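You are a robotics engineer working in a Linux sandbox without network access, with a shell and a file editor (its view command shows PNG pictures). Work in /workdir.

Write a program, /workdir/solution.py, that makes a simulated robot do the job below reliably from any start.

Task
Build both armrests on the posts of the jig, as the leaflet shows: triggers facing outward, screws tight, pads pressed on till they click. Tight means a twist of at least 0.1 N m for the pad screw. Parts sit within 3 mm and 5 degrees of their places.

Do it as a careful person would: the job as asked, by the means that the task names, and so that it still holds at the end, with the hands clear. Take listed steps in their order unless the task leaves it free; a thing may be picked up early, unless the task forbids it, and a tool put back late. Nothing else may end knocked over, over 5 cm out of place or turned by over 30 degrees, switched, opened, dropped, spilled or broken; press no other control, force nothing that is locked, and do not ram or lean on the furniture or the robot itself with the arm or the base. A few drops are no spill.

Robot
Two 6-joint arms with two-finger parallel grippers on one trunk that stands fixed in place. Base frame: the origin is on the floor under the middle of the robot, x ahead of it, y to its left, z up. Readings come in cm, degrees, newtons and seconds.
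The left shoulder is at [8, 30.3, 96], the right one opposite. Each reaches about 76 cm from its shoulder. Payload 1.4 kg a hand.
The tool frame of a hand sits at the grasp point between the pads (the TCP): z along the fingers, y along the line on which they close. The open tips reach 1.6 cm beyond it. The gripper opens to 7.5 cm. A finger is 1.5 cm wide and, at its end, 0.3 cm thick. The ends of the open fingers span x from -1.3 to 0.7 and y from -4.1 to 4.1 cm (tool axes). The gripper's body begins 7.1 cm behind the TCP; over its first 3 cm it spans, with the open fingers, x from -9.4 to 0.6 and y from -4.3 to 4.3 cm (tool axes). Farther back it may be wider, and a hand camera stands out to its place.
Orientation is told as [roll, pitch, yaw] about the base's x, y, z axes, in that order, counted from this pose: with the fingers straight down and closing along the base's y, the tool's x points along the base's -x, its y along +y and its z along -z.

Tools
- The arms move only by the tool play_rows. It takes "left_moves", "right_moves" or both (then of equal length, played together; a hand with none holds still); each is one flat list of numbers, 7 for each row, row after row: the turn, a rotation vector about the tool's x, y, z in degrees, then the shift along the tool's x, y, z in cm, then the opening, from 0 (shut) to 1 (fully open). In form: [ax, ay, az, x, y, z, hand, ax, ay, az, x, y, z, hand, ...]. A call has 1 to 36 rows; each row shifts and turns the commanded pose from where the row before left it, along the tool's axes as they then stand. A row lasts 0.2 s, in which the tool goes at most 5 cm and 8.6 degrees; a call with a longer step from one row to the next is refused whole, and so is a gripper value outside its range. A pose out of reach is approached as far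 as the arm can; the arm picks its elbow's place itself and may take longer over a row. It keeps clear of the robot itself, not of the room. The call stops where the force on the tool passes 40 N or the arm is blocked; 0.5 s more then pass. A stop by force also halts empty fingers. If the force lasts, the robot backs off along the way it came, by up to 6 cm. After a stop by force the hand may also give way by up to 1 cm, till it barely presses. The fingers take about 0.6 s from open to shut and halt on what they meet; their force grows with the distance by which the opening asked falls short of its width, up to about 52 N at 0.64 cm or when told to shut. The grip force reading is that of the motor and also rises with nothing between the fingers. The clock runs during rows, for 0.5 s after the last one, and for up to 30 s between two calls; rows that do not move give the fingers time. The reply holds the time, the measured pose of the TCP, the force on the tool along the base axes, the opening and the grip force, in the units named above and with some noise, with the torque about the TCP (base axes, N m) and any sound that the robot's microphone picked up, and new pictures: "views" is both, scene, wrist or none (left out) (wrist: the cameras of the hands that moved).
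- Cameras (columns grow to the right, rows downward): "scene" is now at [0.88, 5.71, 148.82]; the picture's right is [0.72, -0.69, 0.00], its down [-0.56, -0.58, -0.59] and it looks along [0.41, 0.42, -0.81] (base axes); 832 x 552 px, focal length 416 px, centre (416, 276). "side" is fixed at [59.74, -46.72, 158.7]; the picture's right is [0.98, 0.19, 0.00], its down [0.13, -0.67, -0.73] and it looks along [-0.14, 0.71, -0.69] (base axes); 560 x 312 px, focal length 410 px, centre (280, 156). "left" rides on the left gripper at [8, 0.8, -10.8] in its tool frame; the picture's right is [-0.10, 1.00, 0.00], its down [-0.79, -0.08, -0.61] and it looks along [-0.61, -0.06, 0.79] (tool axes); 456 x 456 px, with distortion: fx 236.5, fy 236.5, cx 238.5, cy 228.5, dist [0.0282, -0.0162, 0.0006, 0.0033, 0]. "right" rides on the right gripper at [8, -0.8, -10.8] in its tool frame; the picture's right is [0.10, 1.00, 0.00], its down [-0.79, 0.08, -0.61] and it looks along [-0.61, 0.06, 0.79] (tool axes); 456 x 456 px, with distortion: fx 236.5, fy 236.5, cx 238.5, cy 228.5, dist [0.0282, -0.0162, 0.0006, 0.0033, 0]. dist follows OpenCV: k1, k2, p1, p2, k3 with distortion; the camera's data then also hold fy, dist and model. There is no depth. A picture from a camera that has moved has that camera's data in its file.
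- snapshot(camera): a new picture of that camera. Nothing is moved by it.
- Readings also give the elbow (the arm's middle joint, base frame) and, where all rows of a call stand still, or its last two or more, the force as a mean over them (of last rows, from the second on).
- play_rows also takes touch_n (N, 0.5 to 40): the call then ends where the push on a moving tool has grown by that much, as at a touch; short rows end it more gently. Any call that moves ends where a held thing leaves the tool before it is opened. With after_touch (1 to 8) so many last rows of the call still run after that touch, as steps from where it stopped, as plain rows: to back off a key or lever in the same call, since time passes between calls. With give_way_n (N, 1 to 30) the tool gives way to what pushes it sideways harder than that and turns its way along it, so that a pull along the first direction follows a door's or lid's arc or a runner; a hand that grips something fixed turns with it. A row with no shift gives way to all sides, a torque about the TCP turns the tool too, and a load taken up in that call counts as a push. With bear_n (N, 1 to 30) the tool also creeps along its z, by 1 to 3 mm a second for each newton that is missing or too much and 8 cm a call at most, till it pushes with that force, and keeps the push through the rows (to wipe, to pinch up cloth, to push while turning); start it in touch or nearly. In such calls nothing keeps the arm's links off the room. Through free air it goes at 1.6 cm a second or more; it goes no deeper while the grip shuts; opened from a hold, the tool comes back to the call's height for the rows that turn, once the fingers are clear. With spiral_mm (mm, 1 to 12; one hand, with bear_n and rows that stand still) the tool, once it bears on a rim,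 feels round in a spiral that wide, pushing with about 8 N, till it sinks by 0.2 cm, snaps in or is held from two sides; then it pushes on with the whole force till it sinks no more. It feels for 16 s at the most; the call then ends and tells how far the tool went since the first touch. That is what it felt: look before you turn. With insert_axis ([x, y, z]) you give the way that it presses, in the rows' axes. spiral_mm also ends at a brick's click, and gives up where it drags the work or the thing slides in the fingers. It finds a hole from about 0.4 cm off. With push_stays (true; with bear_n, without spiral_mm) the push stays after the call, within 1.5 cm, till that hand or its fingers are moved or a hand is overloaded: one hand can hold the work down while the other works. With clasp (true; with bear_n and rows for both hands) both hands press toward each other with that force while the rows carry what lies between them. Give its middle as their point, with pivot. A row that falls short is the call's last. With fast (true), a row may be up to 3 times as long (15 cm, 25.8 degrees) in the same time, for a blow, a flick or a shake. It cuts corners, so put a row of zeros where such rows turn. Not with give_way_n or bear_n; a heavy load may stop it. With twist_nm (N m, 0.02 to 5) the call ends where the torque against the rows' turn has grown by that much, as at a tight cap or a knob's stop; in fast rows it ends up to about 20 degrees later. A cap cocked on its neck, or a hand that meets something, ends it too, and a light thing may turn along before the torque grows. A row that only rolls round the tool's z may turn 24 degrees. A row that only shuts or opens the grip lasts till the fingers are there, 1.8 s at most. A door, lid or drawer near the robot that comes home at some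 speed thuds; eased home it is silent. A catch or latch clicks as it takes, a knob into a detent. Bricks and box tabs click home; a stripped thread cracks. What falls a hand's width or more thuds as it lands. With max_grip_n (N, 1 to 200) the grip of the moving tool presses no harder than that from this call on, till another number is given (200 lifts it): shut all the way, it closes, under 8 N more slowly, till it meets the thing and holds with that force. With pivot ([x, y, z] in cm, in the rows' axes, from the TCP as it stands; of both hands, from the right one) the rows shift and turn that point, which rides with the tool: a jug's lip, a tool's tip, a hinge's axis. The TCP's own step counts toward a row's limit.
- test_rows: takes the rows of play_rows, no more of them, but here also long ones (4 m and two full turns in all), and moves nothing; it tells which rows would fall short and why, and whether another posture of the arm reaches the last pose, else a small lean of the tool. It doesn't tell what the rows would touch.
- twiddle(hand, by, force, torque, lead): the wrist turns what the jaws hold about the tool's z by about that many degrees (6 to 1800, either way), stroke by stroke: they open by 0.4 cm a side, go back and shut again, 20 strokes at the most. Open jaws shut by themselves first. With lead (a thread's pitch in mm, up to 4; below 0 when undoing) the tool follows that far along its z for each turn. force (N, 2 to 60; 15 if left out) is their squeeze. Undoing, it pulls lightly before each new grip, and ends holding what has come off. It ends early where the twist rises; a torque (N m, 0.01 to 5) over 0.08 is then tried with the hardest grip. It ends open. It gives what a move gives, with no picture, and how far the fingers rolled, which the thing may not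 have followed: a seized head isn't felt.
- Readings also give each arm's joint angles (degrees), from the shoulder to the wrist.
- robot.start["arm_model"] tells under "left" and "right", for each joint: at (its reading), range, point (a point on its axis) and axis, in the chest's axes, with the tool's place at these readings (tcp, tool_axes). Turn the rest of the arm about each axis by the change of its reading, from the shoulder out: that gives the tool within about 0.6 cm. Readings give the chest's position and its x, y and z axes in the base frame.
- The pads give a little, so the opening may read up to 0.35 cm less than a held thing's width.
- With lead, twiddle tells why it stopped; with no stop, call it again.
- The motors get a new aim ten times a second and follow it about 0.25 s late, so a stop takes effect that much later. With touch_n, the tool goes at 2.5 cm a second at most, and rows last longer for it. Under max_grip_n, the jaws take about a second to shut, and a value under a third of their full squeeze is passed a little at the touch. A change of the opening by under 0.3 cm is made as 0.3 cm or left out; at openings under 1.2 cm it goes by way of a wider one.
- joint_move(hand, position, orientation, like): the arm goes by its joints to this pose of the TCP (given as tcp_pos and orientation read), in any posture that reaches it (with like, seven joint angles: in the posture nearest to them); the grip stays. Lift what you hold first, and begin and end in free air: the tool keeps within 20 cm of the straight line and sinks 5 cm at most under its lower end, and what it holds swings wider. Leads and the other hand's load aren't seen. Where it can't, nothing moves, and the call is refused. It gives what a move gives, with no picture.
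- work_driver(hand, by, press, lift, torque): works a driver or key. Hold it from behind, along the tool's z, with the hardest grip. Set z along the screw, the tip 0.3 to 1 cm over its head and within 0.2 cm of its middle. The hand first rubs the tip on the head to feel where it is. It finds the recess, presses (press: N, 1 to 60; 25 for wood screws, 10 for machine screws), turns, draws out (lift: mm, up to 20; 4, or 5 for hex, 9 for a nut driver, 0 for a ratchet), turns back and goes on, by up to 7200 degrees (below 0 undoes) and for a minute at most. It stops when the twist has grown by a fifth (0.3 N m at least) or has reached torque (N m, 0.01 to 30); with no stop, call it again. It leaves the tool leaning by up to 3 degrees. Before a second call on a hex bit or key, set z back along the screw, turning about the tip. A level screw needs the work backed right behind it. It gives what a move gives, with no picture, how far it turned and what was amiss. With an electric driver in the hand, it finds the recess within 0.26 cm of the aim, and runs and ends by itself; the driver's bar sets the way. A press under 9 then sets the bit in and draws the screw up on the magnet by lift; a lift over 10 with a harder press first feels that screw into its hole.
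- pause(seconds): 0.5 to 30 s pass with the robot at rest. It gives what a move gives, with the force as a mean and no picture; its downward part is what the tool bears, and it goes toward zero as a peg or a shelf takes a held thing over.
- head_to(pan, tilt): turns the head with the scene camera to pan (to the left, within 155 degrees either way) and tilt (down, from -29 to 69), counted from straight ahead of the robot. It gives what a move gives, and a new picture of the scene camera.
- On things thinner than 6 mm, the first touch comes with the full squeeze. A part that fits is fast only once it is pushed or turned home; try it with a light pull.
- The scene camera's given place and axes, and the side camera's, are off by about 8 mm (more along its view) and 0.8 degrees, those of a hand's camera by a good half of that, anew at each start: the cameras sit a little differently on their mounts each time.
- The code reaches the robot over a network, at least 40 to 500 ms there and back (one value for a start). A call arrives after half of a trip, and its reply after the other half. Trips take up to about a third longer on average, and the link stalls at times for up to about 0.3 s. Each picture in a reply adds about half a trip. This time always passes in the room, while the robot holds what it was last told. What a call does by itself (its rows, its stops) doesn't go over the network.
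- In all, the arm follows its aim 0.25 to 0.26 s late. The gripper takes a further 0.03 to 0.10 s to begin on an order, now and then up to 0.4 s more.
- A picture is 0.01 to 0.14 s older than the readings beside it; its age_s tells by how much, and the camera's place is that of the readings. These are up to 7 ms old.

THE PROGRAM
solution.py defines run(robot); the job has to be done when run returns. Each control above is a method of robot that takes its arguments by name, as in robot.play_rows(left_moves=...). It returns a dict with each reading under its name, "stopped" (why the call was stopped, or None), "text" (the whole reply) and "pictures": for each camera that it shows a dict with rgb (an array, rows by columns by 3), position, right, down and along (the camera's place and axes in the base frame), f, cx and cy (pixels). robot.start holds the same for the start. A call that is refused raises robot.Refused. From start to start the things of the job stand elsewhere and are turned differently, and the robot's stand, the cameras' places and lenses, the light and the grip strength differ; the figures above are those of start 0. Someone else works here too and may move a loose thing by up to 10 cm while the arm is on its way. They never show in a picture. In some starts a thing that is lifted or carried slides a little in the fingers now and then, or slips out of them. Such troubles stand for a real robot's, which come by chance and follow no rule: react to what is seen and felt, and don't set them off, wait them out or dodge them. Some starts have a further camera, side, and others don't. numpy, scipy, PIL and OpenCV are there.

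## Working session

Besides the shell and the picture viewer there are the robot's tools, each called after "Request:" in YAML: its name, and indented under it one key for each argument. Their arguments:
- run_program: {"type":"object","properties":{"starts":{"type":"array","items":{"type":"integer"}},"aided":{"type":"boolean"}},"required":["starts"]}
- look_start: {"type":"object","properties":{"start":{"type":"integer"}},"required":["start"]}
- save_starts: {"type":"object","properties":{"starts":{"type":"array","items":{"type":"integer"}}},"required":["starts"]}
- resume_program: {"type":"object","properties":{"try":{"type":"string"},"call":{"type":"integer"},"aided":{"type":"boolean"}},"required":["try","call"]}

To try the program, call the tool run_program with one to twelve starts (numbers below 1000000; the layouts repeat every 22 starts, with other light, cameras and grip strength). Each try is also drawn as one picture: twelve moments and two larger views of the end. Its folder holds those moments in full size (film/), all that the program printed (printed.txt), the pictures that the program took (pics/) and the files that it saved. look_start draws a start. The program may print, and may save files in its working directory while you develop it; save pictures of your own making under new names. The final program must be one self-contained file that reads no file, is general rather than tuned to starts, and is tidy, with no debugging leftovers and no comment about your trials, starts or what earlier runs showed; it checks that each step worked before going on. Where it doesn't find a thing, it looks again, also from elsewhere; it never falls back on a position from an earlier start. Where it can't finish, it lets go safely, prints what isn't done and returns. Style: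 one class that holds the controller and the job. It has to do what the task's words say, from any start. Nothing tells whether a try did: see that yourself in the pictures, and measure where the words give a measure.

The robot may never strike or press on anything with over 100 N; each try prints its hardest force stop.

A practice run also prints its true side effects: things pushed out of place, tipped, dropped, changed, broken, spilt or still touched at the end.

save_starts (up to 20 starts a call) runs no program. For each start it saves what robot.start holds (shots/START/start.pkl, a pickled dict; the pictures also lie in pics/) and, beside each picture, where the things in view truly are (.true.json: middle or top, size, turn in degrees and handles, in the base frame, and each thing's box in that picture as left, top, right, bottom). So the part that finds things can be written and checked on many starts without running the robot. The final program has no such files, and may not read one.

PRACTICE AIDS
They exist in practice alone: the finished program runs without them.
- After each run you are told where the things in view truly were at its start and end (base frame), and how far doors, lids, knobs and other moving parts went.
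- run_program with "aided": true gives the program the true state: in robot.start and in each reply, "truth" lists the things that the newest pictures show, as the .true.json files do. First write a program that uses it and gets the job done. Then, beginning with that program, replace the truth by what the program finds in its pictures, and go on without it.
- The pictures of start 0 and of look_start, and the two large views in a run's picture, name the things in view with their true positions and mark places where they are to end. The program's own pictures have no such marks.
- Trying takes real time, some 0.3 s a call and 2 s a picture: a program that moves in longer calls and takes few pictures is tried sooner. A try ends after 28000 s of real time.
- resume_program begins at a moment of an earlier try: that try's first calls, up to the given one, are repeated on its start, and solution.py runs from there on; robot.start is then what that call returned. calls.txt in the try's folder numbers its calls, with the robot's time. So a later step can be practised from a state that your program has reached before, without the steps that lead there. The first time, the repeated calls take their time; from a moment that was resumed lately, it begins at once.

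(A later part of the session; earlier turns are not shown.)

View /workdir/runs/014_start0/film.png

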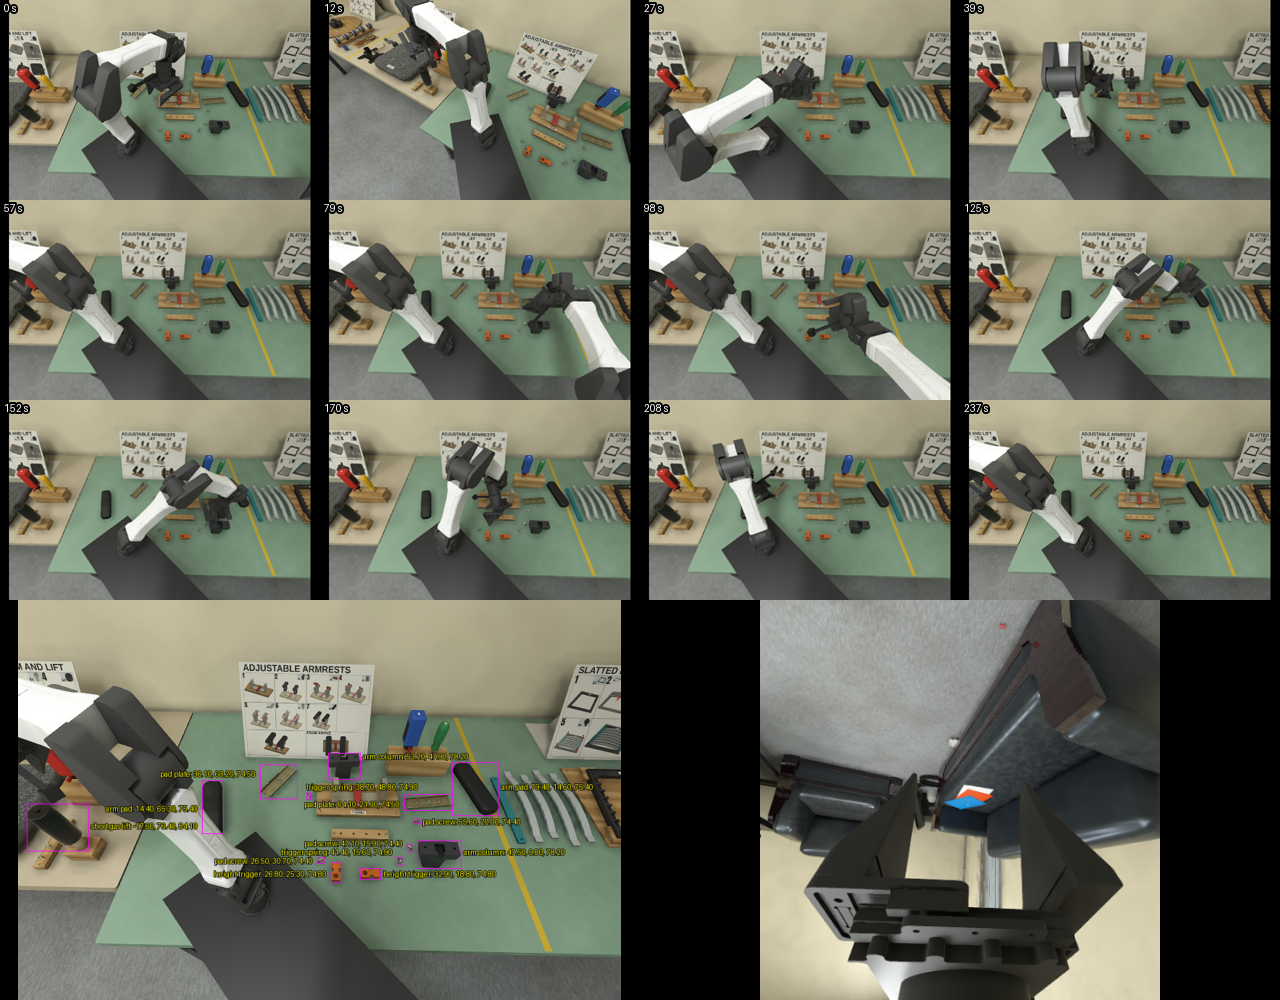

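Request:
run_program:
  starts: [1,2,3,4,5,6,7,8,9,10,11,12]
  aided: true

```text
start 1: the program ran to its end; ended at 239 s after 60 calls; force stops 0; side effects: none; picture: runs/015_start1/film.png
truly, at the start (base frame, cm): arm column middle [64.3, 12.9, 78.2], turned -157.0 degrees; height trigger middle [50.9, 15.8, 74.8], turned 174.0 degrees; trigger spring middle [35.8, -6.5, 74.9], turned 57.0 degrees; pad plate middle [44.5, 26.0, 74.5], turned -63.0 degrees; arm column middle [32.7, -29.2, 78.2], turned 54.0 degrees; height trigger middle [35.0, 5.6, 74.8], turned 13.0 degrees; trigger spring middle [47.3, -16.8, 74.9], turned -21.0 degrees; pad plate middle [53.0, -24.6, 74.5], turned 108.0 degrees; pad screw middle [64.0, -23.2, 74.4], turned 13.0 degrees; pad screw middle [37.7, -15.6, 74.4], turned -73.0 degrees; arm pad middle [58.5, 40.8, 75.4], turned 92.0 degrees; pad screw middle [43.5, 13.0, 74.4], turned 89.0 degrees; pad screw middle [49.9, 11.4, 74.4], turned 55.0 degrees; arm pad middle [45.2, -41.6, 75.4], turned 79.0 degrees; electric cross screwdriver middle [70.0, -18.8, 89.9], turned -90.0 degrees; cross screwdriver middle [70.0, -27.3, 84.1], turned -90.0 degrees
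truly, at the end (base frame, cm): arm column middle [64.3, 12.9, 78.2], turned -157.0 degrees; height trigger middle [50.9, 15.8, 74.8], turned 174.0 degrees; trigger spring middle [35.8, -6.5, 74.9], turned 57.0 degrees; pad plate middle [44.5, 26.0, 74.5], turned -63.0 degrees; arm column middle [32.7, -29.2, 78.2], turned 54.0 degrees; height trigger middle [35.0, 5.6, 74.8], turned 13.0 degrees; trigger spring middle [47.3, -16.8, 74.9], turned -21.0 degrees; pad plate middle [53.0, -24.6, 74.5], turned 108.0 degrees; pad screw middle [37.7, -15.6, 74.4], turned -73.0 degrees; arm pad middle [58.5, 40.8, 75.4], turned 92.0 degrees; pad screw middle [43.5, 13.0, 74.4], turned 89.0 degrees; pad screw middle [49.9, 11.4, 74.4], turned 55.0 degrees; arm pad middle [45.2, -41.6, 75.4], turned 79.0 degrees
truly, parts that move: way bar (green end pushed in: it drives in; red: o slides from -5 (shut) to 5 (open) mm: 5 at the start, 5 to 5 on the way, 5 at the end; electric cross screwdriver shaft turns from 0 (shut) to 360 (open) degrees: 0 at the start, 0 to 0 on the way, 0 at the end
left 132; right 146; 14 parts;

start 2: the program ran to its end; ended at 267 s after 59 calls; force stops 0; side effects: none; picture: runs/015_start2/film.png
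truly, at the start (base frame, cm): arm column middle [44.4, 17.4, 78.2], turned 140.0 degrees; height trigger middle [37.6, -0.9, 74.8], turned -13.0 degrees; trigger spring middle [65.1, 9.5, 74.9], turned -171.0 degrees; pad plate middle [58.0, 16.3, 74.5], turned -92.0 degrees; arm column middle [57.2, -18.1, 78.2], turned -64.0 degrees; height trigger middle [45.4, -21.4, 74.8], turned -50.0 degrees; trigger spring middle [31.7, -7.5, 74.9], turned -93.0 degrees; pad plate middle [38.2, -22.4, 74.5], turned 1.0 degrees; pad screw middle [47.4, -2.2, 74.4], turned 169.0 degrees; pad screw middle [40.1, 7.8, 74.4], turned 124.0 degrees; arm pad middle [49.1, 39.5, 75.4], turned -34.0 degrees; pad screw middle [36.7, -12.5, 74.4], turned 52.0 degrees; pad screw middle [57.4, -25.0, 74.4], turned -178.0 degrees; arm pad middle [49.4, -39.5, 75.4], turned -98.0 degrees; edge strip middle [54.1, -49.0, 74.4], turned -90.0 degrees; back slat middle [55.6, -54.0, 75.4], turned 0.0 degrees
truly, at the end (base frame, cm): arm column middle [44.4, 17.4, 78.2], turned 140.0 degrees; height trigger middle [37.6, -0.9, 74.8], turned -13.0 degrees; trigger spring middle [65.1, 9.5, 74.9], turned -171.0 degrees; pad plate middle [58.0, 16.3, 74.5], turned -92.0 degrees; arm column middle [57.2, -18.1, 78.2], turned -64.0 degrees; height trigger middle [45.4, -21.4, 74.8], turned -50.0 degrees; trigger spring middle [31.7, -7.5, 74.9], turned -93.0 degrees; pad plate middle [38.2, -22.4, 74.5], turned 1.0 degrees; arm pad middle [49.1, 39.5, 75.4], turned -34.0 degrees; pad screw middle [36.7, -12.5, 74.4], turned 52.0 degrees; arm pad middle [49.4, -39.5, 75.4], turned -98.0 degrees
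truly, parts that move: way bar (green end pushed in: it drives in; red: o slides from -5 (shut) to 5 (open) mm: 5 at the start, 5 to 5 on the way, 5 at the end; electric cross screwdriver shaft turns from 0 (shut) to 360 (open) degrees: 0 at the start, 0 to 0 on the way, 0 at the end
left 133; right 142; 14 parts;

start 3: the program crashed; ended at 1 s after 1 calls; force stops 0; side effects: none; picture: runs/015_start3/film.png
truly, at the start (base frame, cm): arm column middle [31.4, 30.0, 78.2], turned 99.0 degrees; height trigger middle [39.4, 49.8, 74.8], turned -102.0 degrees; trigger spring middle [41.3, 59.1, 74.9], turned 144.0 degrees; pad plate middle [60.1, 50.8, 74.5], turned -80.0 degrees; arm column middle [33.5, 17.2, 78.2], turned 141.0 degrees; height trigger middle [65.3, 23.6, 74.8], turned 51.0 degrees; trigger spring middle [29.6, 9.9, 74.9], turned -179.0 degrees; pad plate middle [43.0, 0.1, 74.5], turned -105.0 degrees; pad screw middle [34.9, 37.9, 74.4], turned -18.0 degrees; pad screw middle [45.7, 17.0, 74.4], turned 114.0 degrees; arm pad middle [55.6, 61.6, 75.4], turned -110.0 degrees; pad screw middle [37.9, 44.1, 74.4], turned 150.0 degrees; pad screw middle [58.6, 10.6, 74.4], turned 130.0 degrees; arm pad middle [43.6, -9.9, 75.4], turned -101.0 degrees; back slat middle [55.6, -29.0, 75.4], turned 0.0 degrees; back slat middle [55.6, -34.0, 75.4], turned 0.0 degrees
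truly, at the end (base frame, cm): arm column middle [31.4, 30.0, 78.2], turned 99.0 degrees; height trigger middle [39.4, 49.8, 74.8], turned -102.0 degrees; trigger spring middle [41.3, 59.1, 74.9], turned 144.0 degrees; pad plate middle [60.1, 50.8, 74.5], turned -80.0 degrees; arm column middle [33.5, 17.2, 78.2], turned 141.0 degrees; height trigger middle [65.3, 23.6, 74.8], turned 51.0 degrees; trigger spring middle [29.6, 9.9, 74.9], turned -179.0 degrees; pad plate middle [43.0, 0.1, 74.5], turned -105.0 degrees; pad screw middle [34.9, 37.9, 74.4], turned -18.0 degrees; pad screw middle [45.7, 17.0, 74.4], turned 114.0 degrees; arm pad middle [55.6, 61.6, 75.4], turned -110.0 degrees; pad screw middle [37.9, 44.1, 74.4], turned 150.0 degrees; pad screw middle [58.6, 10.6, 74.4], turned 130.0 degrees; arm pad middle [43.6, -9.9, 75.4], turned -101.0 degrees; back slat middle [55.6, -29.0, 75.4], turned 0.0 degrees; back slat middle [55.6, -34.0, 75.4], turned 0.0 degrees
Traceback (most recent call last):
  File "/workdir/x2.py", line 11, in run
    for a in D.arms.values(): D.park(a)
                              ~~~~~~^^^
  File "SRC", line 756, in park
  File "SRC", line 675, in travel
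  File "SRC", line 609, in drive
  File "/workdir/devb.py", line 17, in play
    d=super().play(arm,aims,**k);s.log[-1][3][arm.name]['aim']=arm.aim.copy();return d
  File "SRC", line 594, in play
  File "/workdir/devb.py", line 11, in call
    d=super().call(control,**k);s.n+=1
  File "SRC", line 508, in call
Refused: 1.0013333333333334 is not a number from 0 to 1

start 4: the program ran to its end; ended at 223 s after 57 calls; force stops 0; side effects: none; picture: runs/015_start4/film.png
truly, at the start (base frame, cm): arm column middle [58.1, 27.5, 78.2], turned 154.0 degrees; height trigger middle [36.6, 5.4, 74.8], turned 42.0 degrees; trigger spring middle [48.6, 27.9, 74.9], turned 7.0 degrees; pad plate middle [35.7, 20.1, 74.5], turned -159.0 degrees; arm column middle [62.6, -35.1, 78.2], turned 179.0 degrees; height trigger middle [46.5, 14.4, 74.8], turned 38.0 degrees; trigger spring middle [37.1, -11.1, 74.9], turned 28.0 degrees; pad plate middle [57.0, -25.0, 74.5], turned -92.0 degrees; pad screw middle [47.9, -20.2, 74.4], turned -49.0 degrees; arm pad middle [42.5, 46.0, 75.4], turned 128.0 degrees; pad screw middle [43.5, 20.3, 74.4], turned 167.0 degrees; pad screw middle [46.7, -9.3, 74.4], turned 114.0 degrees; arm pad middle [47.2, -35.7, 75.4], turned -102.0 degrees; electric cross screwdriver middle [75.0, -13.8, 89.9], turned -90.0 degrees
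truly, at the end (base frame, cm): arm column middle [58.1, 27.5, 78.2], turned 154.0 degrees; height trigger middle [36.6, 5.4, 74.8], turned 42.0 degrees; trigger spring middle [48.6, 27.9, 74.9], turned 7.0 degrees; pad plate middle [35.7, 20.1, 74.5], turned -159.0 degrees; arm column middle [62.6, -35.1, 78.2], turned 179.0 degrees; height trigger middle [46.5, 14.4, 74.8], turned 38.0 degrees; trigger spring middle [37.1, -11.1, 74.9], turned 28.0 degrees; pad plate middle [57.0, -25.0, 74.5], turned -92.0 degrees; pad screw middle [47.9, -20.2, 74.4], turned -49.0 degrees; arm pad middle [42.5, 46.0, 75.4], turned 128.0 degrees; pad screw middle [43.5, 20.3, 74.4], turned 167.0 degrees; pad screw middle [46.7, -9.3, 74.4], turned 114.0 degrees; arm pad middle [47.2, -35.7, 75.4], turned -102.0 degrees
truly, parts that move: way bar (green end pushed in: it drives in; red: o slides from -5 (shut) to 5 (open) mm: 5 at the start, 5 to 5 on the way, 5 at the end; electric cross screwdriver shaft turns from 0 (shut) to 360 (open) degrees: 0 at the start, 0 to 0 on the way, 0 at the end
left 125; right 109; 13 parts;

start 5: the program ran to its end; ended at 255 s after 59 calls; force stops 0; side effects: none; picture: runs/015_start5/film.png
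truly, at the start (base frame, cm): arm column middle [62.7, 13.8, 78.2], turned -138.0 degrees; height trigger middle [36.3, -14.2, 74.8], turned 18.0 degrees; trigger spring middle [51.9, 10.8, 74.9], turned -79.0 degrees; pad plate middle [57.0, 24.2, 74.5], turned -91.0 degrees; arm column middle [65.3, -2.9, 78.2], turned 135.0 degrees; height trigger middle [33.1, 9.4, 74.8], turned 13.0 degrees; trigger spring middle [35.9, -2.9, 74.9], turned 17.0 degrees; pad plate middle [42.1, -26.4, 74.5], turned -65.0 degrees; pad screw middle [44.3, 17.0, 74.4], turned -82.0 degrees; pad screw middle [56.4, -26.9, 74.4], turned -128.0 degrees; arm pad middle [44.7, 39.8, 75.4], turned -38.0 degrees; pad screw middle [49.8, -18.3, 74.4], turned 1.0 degrees; pad screw middle [46.5, -6.1, 74.4], turned -131.0 degrees; arm pad middle [63.1, -43.1, 75.4], turned -90.0 degrees; edge strip middle [54.1, -49.0, 74.4], turned -90.0 degrees; back slat middle [55.6, -54.0, 75.4], turned 0.0 degrees
truly, at the end (base frame, cm): arm column middle [62.7, 13.8, 78.2], turned -138.0 degrees; height trigger middle [36.3, -14.2, 74.8], turned 18.0 degrees; pad plate middle [57.0, 24.2, 74.5], turned -91.0 degrees; arm column middle [65.3, -2.9, 78.2], turned 135.0 degrees; height trigger middle [33.1, 9.4, 74.8], turned 13.0 degrees; trigger spring middle [35.9, -2.9, 74.9], turned 17.0 degrees; pad plate middle [42.1, -26.4, 74.5], turned -65.0 degrees; arm pad middle [44.7, 39.8, 75.4], turned -38.0 degrees; arm pad middle [63.1, -43.1, 75.4], turned -90.0 degrees
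truly, parts that move: way bar (green end pushed in: it drives in; red: o slides from -5 (shut) to 5 (open) mm: 5 at the start, 5 to 5 on the way, 5 at the end; electric cross screwdriver shaft turns from 0 (shut) to 360 (open) degrees: 0 at the start, 0 to 0 on the way, 0 at the end
left 134; right 141; 14 parts;

start 6: the program ran to its end; ended at 223 s after 59 calls; force stops 0; side effects: none; picture: runs/015_start6/film.png
truly, at the start (base frame, cm): arm column middle [35.5, 24.4, 78.2], turned 167.0 degrees; height trigger middle [39.1, 35.4, 74.8], turned 81.0 degrees; trigger spring middle [46.3, 16.9, 74.9], turned -45.0 degrees; pad plate middle [50.2, 33.0, 74.5], turned -87.0 degrees; arm column middle [58.3, -11.7, 78.2], turned 118.0 degrees; height trigger middle [35.2, 2.7, 74.8], turned 127.0 degrees; trigger spring middle [46.6, 12.4, 74.9], turned -155.0 degrees; pad plate middle [57.7, -20.0, 74.5], turned -88.0 degrees; pad screw middle [53.0, 30.0, 74.4], turned -96.0 degrees; pad screw middle [65.2, 6.2, 74.4], turned -87.0 degrees; arm pad middle [55.3, 49.2, 75.4], turned -12.0 degrees; pad screw middle [32.2, -3.9, 74.4], turned 156.0 degrees; pad screw middle [43.3, 23.3, 74.4], turned -52.0 degrees; arm pad middle [55.6, -32.0, 75.4], turned -93.0 degrees; edge strip middle [54.1, -39.0, 74.4], turned -90.0 degrees; back slat middle [55.6, -44.0, 75.4], turned 0.0 degrees
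truly, at the end (base frame, cm): arm column middle [35.5, 24.4, 78.2], turned 167.0 degrees; height trigger middle [39.1, 35.4, 74.8], turned 81.0 degrees; trigger spring middle [46.3, 16.9, 74.9], turned -45.0 degrees; pad plate middle [50.2, 33.0, 74.5], turned -87.0 degrees; arm column middle [58.3, -11.7, 78.2], turned 118.0 degrees; height trigger middle [35.2, 2.7, 74.8], turned 127.0 degrees; trigger spring middle [46.6, 12.4, 74.9], turned -155.0 degrees; pad plate middle [57.7, -20.0, 74.5], turned -88.0 degrees; pad screw middle [53.0, 30.0, 74.4], turned -96.0 degrees; arm pad middle [55.3, 49.2, 75.4], turned -12.0 degrees; pad screw middle [32.2, -3.9, 74.4], turned 156.0 degrees; pad screw middle [43.3, 23.3, 74.4], turned -52.0 degrees; arm pad middle [55.6, -32.0, 75.4], turned -93.0 degrees
truly, parts that move: way bar (green end pushed in: it drives in; red: o slides from -5 (shut) to 5 (open) mm: 5 at the start, 5 to 5 on the way, 5 at the end; electric cross screwdriver shaft turns from 0 (shut) to 360 (open) degrees: 0 at the start, 0 to 0 on the way, 0 at the end
left 153; right 115; 14 parts;

start 7: the program ran to its end; ended at 233 s after 57 calls; force stops 0; side effects: none; picture: runs/015_start7/film.png
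truly, at the start (base frame, cm): arm column middle [45.8, 10.3, 78.2], turned -106.0 degrees; height trigger middle [33.4, 2.4, 74.8], turned -93.0 degrees; trigger spring middle [55.2, 11.0, 74.9], turned 106.0 degrees; pad plate middle [55.7, 19.2, 74.5], turned -86.0 degrees; arm column middle [48.7, -23.8, 78.2], turned -83.0 degrees; height trigger middle [29.5, -31.9, 74.8], turned -118.0 degrees; trigger spring middle [45.2, 0.8, 74.9], turned -39.0 degrees; pad plate middle [53.6, -32.7, 74.5], turned -88.0 degrees; pad screw middle [32.0, 25.4, 74.4], turned 139.0 degrees; pad screw middle [57.1, 17.9, 75.1], turned 52.0 degrees; arm pad middle [51.8, 36.2, 75.4], turned 32.0 degrees; pad screw middle [28.7, 10.5, 74.4], turned 135.0 degrees; arm pad middle [55.3, -44.9, 75.4], turned 92.0 degrees; edge strip middle [54.1, -54.0, 74.4], turned -90.0 degrees; back slat middle [55.6, -59.0, 75.4], turned 0.0 degrees; back slat middle [55.6, -64.0, 75.4], turned 0.0 degrees
truly, at the end (base frame, cm): arm column middle [45.8, 10.3, 78.2], turned -106.0 degrees; height trigger middle [33.4, 2.4, 74.8], turned -93.0 degrees; trigger spring middle [55.2, 11.0, 74.9], turned 106.0 degrees; pad plate middle [55.7, 19.2, 74.5], turned -86.0 degrees; arm column middle [48.7, -23.8, 78.2], turned -83.0 degrees; height trigger middle [29.5, -31.9, 74.8], turned -118.0 degrees; pad plate middle [53.6, -32.7, 74.5], turned -88.0 degrees; pad screw middle [32.0, 25.4, 74.4], turned 139.0 degrees; pad screw middle [57.1, 17.9, 75.1], turned 52.0 degrees; arm pad middle [51.8, 36.2, 75.4], turned 32.0 degrees; arm pad middle [55.3, -44.9, 75.4], turned 92.0 degrees
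truly, parts that move: way bar (green end pushed in: it drives in; red: o slides from -5 (shut) to 5 (open) mm: 5 at the start, 5 to 5 on the way, 5 at the end; electric cross screwdriver shaft turns from 0 (shut) to 360 (open) degrees: 0 at the start, 0 to 0 on the way, 0 at the end
left 114; right 148; 13 parts;

start 8: the program ran to its end; ended at 253 s after 59 calls; force stops 0; side effects: none; picture: runs/015_start8/film.png
truly, at the start (base frame, cm): arm column middle [61.5, 14.3, 78.2], turned -82.0 degrees; height trigger middle [39.0, 17.0, 74.8], turned -23.0 degrees; trigger spring middle [47.3, -1.0, 74.9], turned 13.0 degrees; pad plate middle [57.9, 21.9, 74.5], turned -87.0 degrees; arm column middle [42.2, -23.2, 78.2], turned -10.0 degrees; height trigger middle [28.2, -13.4, 74.8], turned 84.0 degrees; trigger spring middle [30.5, -20.9, 74.9], turned -39.0 degrees; pad plate middle [55.9, -25.6, 74.5], turned -97.0 degrees; pad screw middle [46.1, 16.1, 74.4], turned 157.0 degrees; pad screw middle [53.8, 15.6, 74.4], turned 154.0 degrees; arm pad middle [38.0, 29.9, 75.4], turned -58.0 degrees; pad screw middle [35.7, 9.9, 74.4], turned 95.0 degrees; pad screw middle [31.1, -3.3, 74.4], turned 87.0 degrees; arm pad middle [48.5, -41.8, 75.4], turned -92.0 degrees
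truly, at the end (base frame, cm): arm column middle [61.5, 14.3, 78.2], turned -82.0 degrees; height trigger middle [39.0, 17.0, 74.8], turned -23.0 degrees; trigger spring middle [47.3, -1.0, 74.9], turned 13.0 degrees; pad plate middle [57.9, 21.9, 74.5], turned -87.0 degrees; arm column middle [42.2, -23.2, 78.2], turned -10.0 degrees; height trigger middle [28.2, -13.4, 74.8], turned 84.0 degrees; trigger spring middle [30.5, -20.9, 74.9], turned -39.0 degrees; pad plate middle [55.9, -25.6, 74.5], turned -97.0 degrees; pad screw middle [46.1, 16.1, 74.4], turned 157.0 degrees; pad screw middle [53.8, 15.6, 74.4], turned 154.0 degrees; arm pad middle [38.0, 29.9, 75.4], turned -58.0 degrees; pad screw middle [35.7, 9.9, 74.4], turned 95.0 degrees; arm pad middle [48.5, -41.8, 75.4], turned -92.0 degrees
truly, parts that move: electric cross screwdriver shaft turns from 0 (shut) to 360 (open) degrees: 0 at the start, 0 to 0 on the way, 0 at the end; way bar (green end pushed in: it drives in; red: o slides from -5 (shut) to 5 (open) mm: 5 at the start, 5 to 5 on the way, 5 at the end
left 135; right 145; 14 parts;

start 9: the program crashed; ended at 0 s after 1 calls; force stops 0; side effects: none; picture: runs/015_start9/film.png
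truly, at the start (base frame, cm): arm column middle [70.9, -0.5, 78.2], turned -41.0 degrees; height trigger middle [36.9, 3.6, 74.8], turned 39.0 degrees; trigger spring middle [58.3, 12.1, 74.9], turned -57.0 degrees; pad plate middle [48.7, 19.0, 74.5], turned -79.0 degrees; arm column middle [41.2, -24.3, 78.2], turned -21.0 degrees; height trigger middle [41.5, -6.8, 74.8], turned 42.0 degrees; pad plate middle [56.6, -32.9, 74.5], turned -108.0 degrees; pad screw middle [47.1, 5.2, 74.4], turned 96.0 degrees; arm pad middle [47.8, 36.8, 75.4], turned 132.0 degrees; pad screw middle [49.8, 7.3, 74.4], turned 117.0 degrees; arm pad middle [46.7, -42.5, 75.4], turned 91.0 degrees; short gas lift middle [41.6, 66.5, 84.1], turned -90.0 degrees; plate screw middle [38.5, 76.5, 75.8], turned -90.0 degrees; cross screwdriver middle [60.5, 65.2, 84.1], turned -90.0 degrees; plate screw middle [41.9, 76.5, 75.8], turned -90.0 degrees; plate screw middle [45.3, 76.5, 75.8], turned -90.0 degrees
truly, at the end (base frame, cm): arm column middle [70.9, -0.5, 78.2], turned -41.0 degrees; height trigger middle [36.9, 3.6, 74.8], turned 39.0 degrees; trigger spring middle [58.3, 12.1, 74.9], turned -57.0 degrees; pad plate middle [48.7, 19.0, 74.5], turned -79.0 degrees; arm column middle [41.2, -24.3, 78.2], turned -21.0 degrees; height trigger middle [41.5, -6.8, 74.8], turned 42.0 degrees; pad plate middle [56.6, -32.9, 74.5], turned -108.0 degrees; pad screw middle [47.1, 5.2, 74.4], turned 96.0 degrees; arm pad middle [47.8, 36.8, 75.4], turned 132.0 degrees; pad screw middle [49.8, 7.3, 74.4], turned 117.0 degrees; arm pad middle [46.7, -42.5, 75.4], turned 91.0 degrees; short gas lift middle [41.6, 66.5, 84.1], turned -90.0 degrees; plate screw middle [38.5, 76.5,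 75.8], turned -90.0 degrees; cross screwdriver middle [60.5, 65.2, 84.1], turned -90.0 degrees; plate screw middle [41.9, 76.5, 75.8], turned -90.0 degrees; plate screw middle [45.3, 76.5, 75.8], turned -90.0 degrees
Traceback (most recent call last):
  File "/workdir/x2.py", line 11, in run
    for a in D.arms.values(): D.park(a)
                              ~~~~~~^^^
  File "SRC", line 756, in park
  File "SRC", line 675, in travel
  File "SRC", line 609, in drive
  File "/workdir/devb.py", line 17, in play
    d=super().play(arm,aims,**k);s.log[-1][3][arm.name]['aim']=arm.aim.copy();return d
  File "SRC", line 594, in play
  File "/workdir/devb.py", line 11, in call
    d=super().call(control,**k);s.n+=1
  File "SRC", line 508, in call
Refused: 1.0013333333333334 is not a number from 0 to 1

start 10: the program ran to its end; ended at 233 s after 60 calls; force stops 0; side effects: none; picture: runs/015_start10/film.png
truly, at the start (base frame, cm): arm column middle [43.3, 15.0, 78.2], turned -94.0 degrees; height trigger middle [24.2, 10.8, 74.8], turned 37.0 degrees; trigger spring middle [35.0, -10.2, 74.9], turned 34.0 degrees; pad plate middle [62.8, 21.9, 74.5], turned 91.0 degrees; arm column middle [66.1, -0.9, 78.2], turned 141.0 degrees; height trigger middle [35.3, -31.5, 74.8], turned -153.0 degrees; trigger spring middle [52.1, -28.6, 74.9], turned -121.0 degrees; pad plate middle [52.8, -19.8, 74.5], turned -96.0 degrees; pad screw middle [68.7, 8.6, 74.4], turned 41.0 degrees; pad screw middle [53.8, 17.3, 74.4], turned 104.0 degrees; arm pad middle [57.2, 38.6, 75.4], turned 39.0 degrees; pad screw middle [44.2, 24.4, 74.4], turned 46.0 degrees; pad screw middle [48.5, -13.7, 74.4], turned -100.0 degrees; arm pad middle [48.2, -39.3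, 75.4], turned -83.0 degrees; short gas lift middle [36.6, 71.5, 84.1], turned -90.0 degrees; edge strip middle [54.1, -49.0, 74.4], turned -90.0 degrees
truly, at the end (base frame, cm): arm column middle [43.3, 15.0, 78.2], turned -94.0 degrees; height trigger middle [26.9, 3.7, 74.8], turned 33.0 degrees; trigger spring middle [35.0, -10.2, 74.9], turned 34.0 degrees; pad plate middle [62.8, 21.9, 74.5], turned 91.0 degrees; arm column middle [66.1, -0.9, 78.2], turned 141.0 degrees; height trigger middle [35.3, -31.5, 74.8], turned -153.0 degrees; trigger spring middle [52.1, -28.6, 74.9], turned -121.0 degrees; pad plate middle [52.8, -19.8, 74.5], turned -96.0 degrees; pad screw middle [68.7, 8.6, 74.4], turned 41.0 degrees; pad screw middle [53.8, 17.3, 74.4], turned 104.0 degrees; arm pad middle [57.2, 38.6, 75.4], turned 39.0 degrees; pad screw middle [44.2, 24.4, 74.4], turned 46.0 degrees; pad screw middle [48.5, -13.7, 74.4], turned -100.0 degrees; arm pad middle [48.2, -39.3, 75.4], turned -83.0 degrees
truly, parts that move: way bar (green end pushed in: it drives in; red: o slides from -5 (shut) to 5 (open) mm: 5 at the start, 5 to 5 on the way, 5 at the end; electric cross screwdriver shaft turns from 0 (shut) to 360 (open) degrees: 0 at the start, 0 to 0 on the way, 0 at the end
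left 134; right 144; 14 parts;

start 11: the program ran to its end; ended at 231 s after 59 calls; force stops 0; side effects: none; picture: runs/015_start11/film.png
truly, at the start (base frame, cm): arm column middle [30.5, 14.5, 78.2], turned -87.0 degrees; height trigger middle [35.4, -8.6, 74.8], turned 32.0 degrees; trigger spring middle [44.3, 18.2, 74.9], turned -117.0 degrees; pad plate middle [55.4, 16.4, 74.5], turned -62.0 degrees; arm column middle [57.6, -20.6, 78.2], turned 26.0 degrees; height trigger middle [40.6, -22.8, 74.8], turned 124.0 degrees; trigger spring middle [46.1, -10.8, 74.9], turned 54.0 degrees; pad plate middle [49.5, -33.1, 74.5], turned -90.0 degrees; pad screw middle [58.6, 17.6, 74.6], turned 81.0 degrees; pad screw middle [36.6, -4.3, 74.4], turned -126.0 degrees; arm pad middle [47.0, 39.1, 75.4], turned 86.0 degrees; pad screw middle [39.1, 10.0, 74.4], turned 18.0 degrees; pad screw middle [47.4, -0.5, 74.4], turned 137.0 degrees; arm pad middle [46.8, -42.3, 75.4], turned 90.0 degrees; electric cross screwdriver middle [70.0, -18.8, 89.9], turned -90.0 degrees; cross screwdriver middle [70.0, -27.3, 84.1], turned -90.0 degrees
truly, at the end (base frame, cm): arm column middle [30.5, 14.5, 78.2], turned -87.0 degrees; height trigger middle [35.4, -8.6, 74.8], turned 32.0 degrees; trigger spring middle [44.3, 18.2, 74.9], turned -117.0 degrees; pad plate middle [55.4, 16.4, 74.5], turned -62.0 degrees; arm column middle [57.6, -20.6, 78.2], turned 26.0 degrees; height trigger middle [40.6, -22.8, 74.8], turned 124.0 degrees; trigger spring middle [46.1, -10.8, 74.9], turned 54.0 degrees; pad plate middle [49.5, -33.1, 74.5], turned -90.0 degrees; pad screw middle [36.6, -4.3, 74.4], turned -126.0 degrees; arm pad middle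 [47.0, 39.1, 75.4], turned 86.0 degrees; pad screw middle [39.1, 10.0, 74.4], turned 18.0 degrees; pad screw middle [47.4, -0.5, 74.4], turned 137.0 degrees; arm pad middle [46.8, -42.3, 75.4], turned 90.0 degrees
truly, parts that move: way bar (green end pushed in: it drives in; red: o slides from -5 (shut) to 5 (open) mm: 5 at the start, 5 to 5 on the way, 5 at the end; electric cross screwdriver shaft turns from 0 (shut) to 360 (open) degrees: 0 at the start, 0 to 0 on the way, 0 at the end
left 137; right 137; 14 parts;

start 12: the program ran to its end; ended at 240 s after 60 calls; force stops 0; side effects: none; picture: runs/015_start12/film.png
truly, at the start (base frame, cm): arm column middle [51.2, 33.4, 78.2], turned 56.0 degrees; height trigger middle [49.2, -26.6, 74.8], turned -43.0 degrees; trigger spring middle [51.1, -18.6, 74.9], turned 17.0 degrees; pad plate middle [59.3, 10.5, 74.5], turned -67.0 degrees; arm column middle [41.5, -28.9, 78.2], turned -162.0 degrees; height trigger middle [30.7, -30.3, 74.8], turned -26.0 degrees; pad plate middle [56.0, -37.4, 74.5], turned 74.0 degrees; pad screw middle [47.4, 11.0, 74.4], turned -39.0 degrees; pad screw middle [57.6, -34.8, 74.9], turned 63.0 degrees; arm pad middle [59.2, 21.4, 75.4], turned -94.0 degrees; pad screw middle [38.9, -8.9, 74.4], turned -150.0 degrees; arm pad middle [50.7, -51.3, 75.4], turned -85.0 degrees; short gas lift middle [41.6, 61.5, 84.1], turned -90.0 degrees; plate screw middle [38.5, 71.5, 75.8], turned -90.0 degrees; cross screwdriver middle [60.5, 60.2, 84.1], turned -90.0 degrees; plate screw middle [41.9, 71.5, 75.8], turned -90.0 degrees
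truly, at the end (base frame, cm): arm column middle [51.2, 33.4, 78.2], turned 56.0 degrees; height trigger middle [49.2, -26.6, 74.8], turned -43.0 degrees; trigger spring middle [51.1, -18.6, 74.9], turned 17.0 degrees; pad plate middle [59.3, 10.5, 74.5], turned -67.0 degrees; arm column middle [41.5, -28.9, 78.2], turned -162.0 degrees; height trigger middle [30.7, -30.3, 74.8], turned -26.0 degrees; trigger spring middle [71.4, -20.4, 74.9], turned 43.0 degrees; pad plate middle [56.0, -37.4, 74.5], turned 74.0 degrees; arm pad middle [59.2, 21.4, 75.4], turned -94.0 degrees; pad screw middle [38.9, -8.9, 74.4], turned -150.0 degrees; arm pad middle [50.7, -51.3, 75.4], turned -85.0 degrees
truly, parts that move: electric cross screwdriver shaft turns from 0 (shut) to 360 (open) degrees: 0 at the start, 0 to 0 on the way, 0 at the end; way bar (green end pushed in: it drives in; red: o slides from -5 (shut) to 5 (open) mm: 5 at the start, 5 to 5 on the way, 5 at the end
left 97; right 153; 14 parts; far spring [ 71.4 -20.4  74.9] 64;
```

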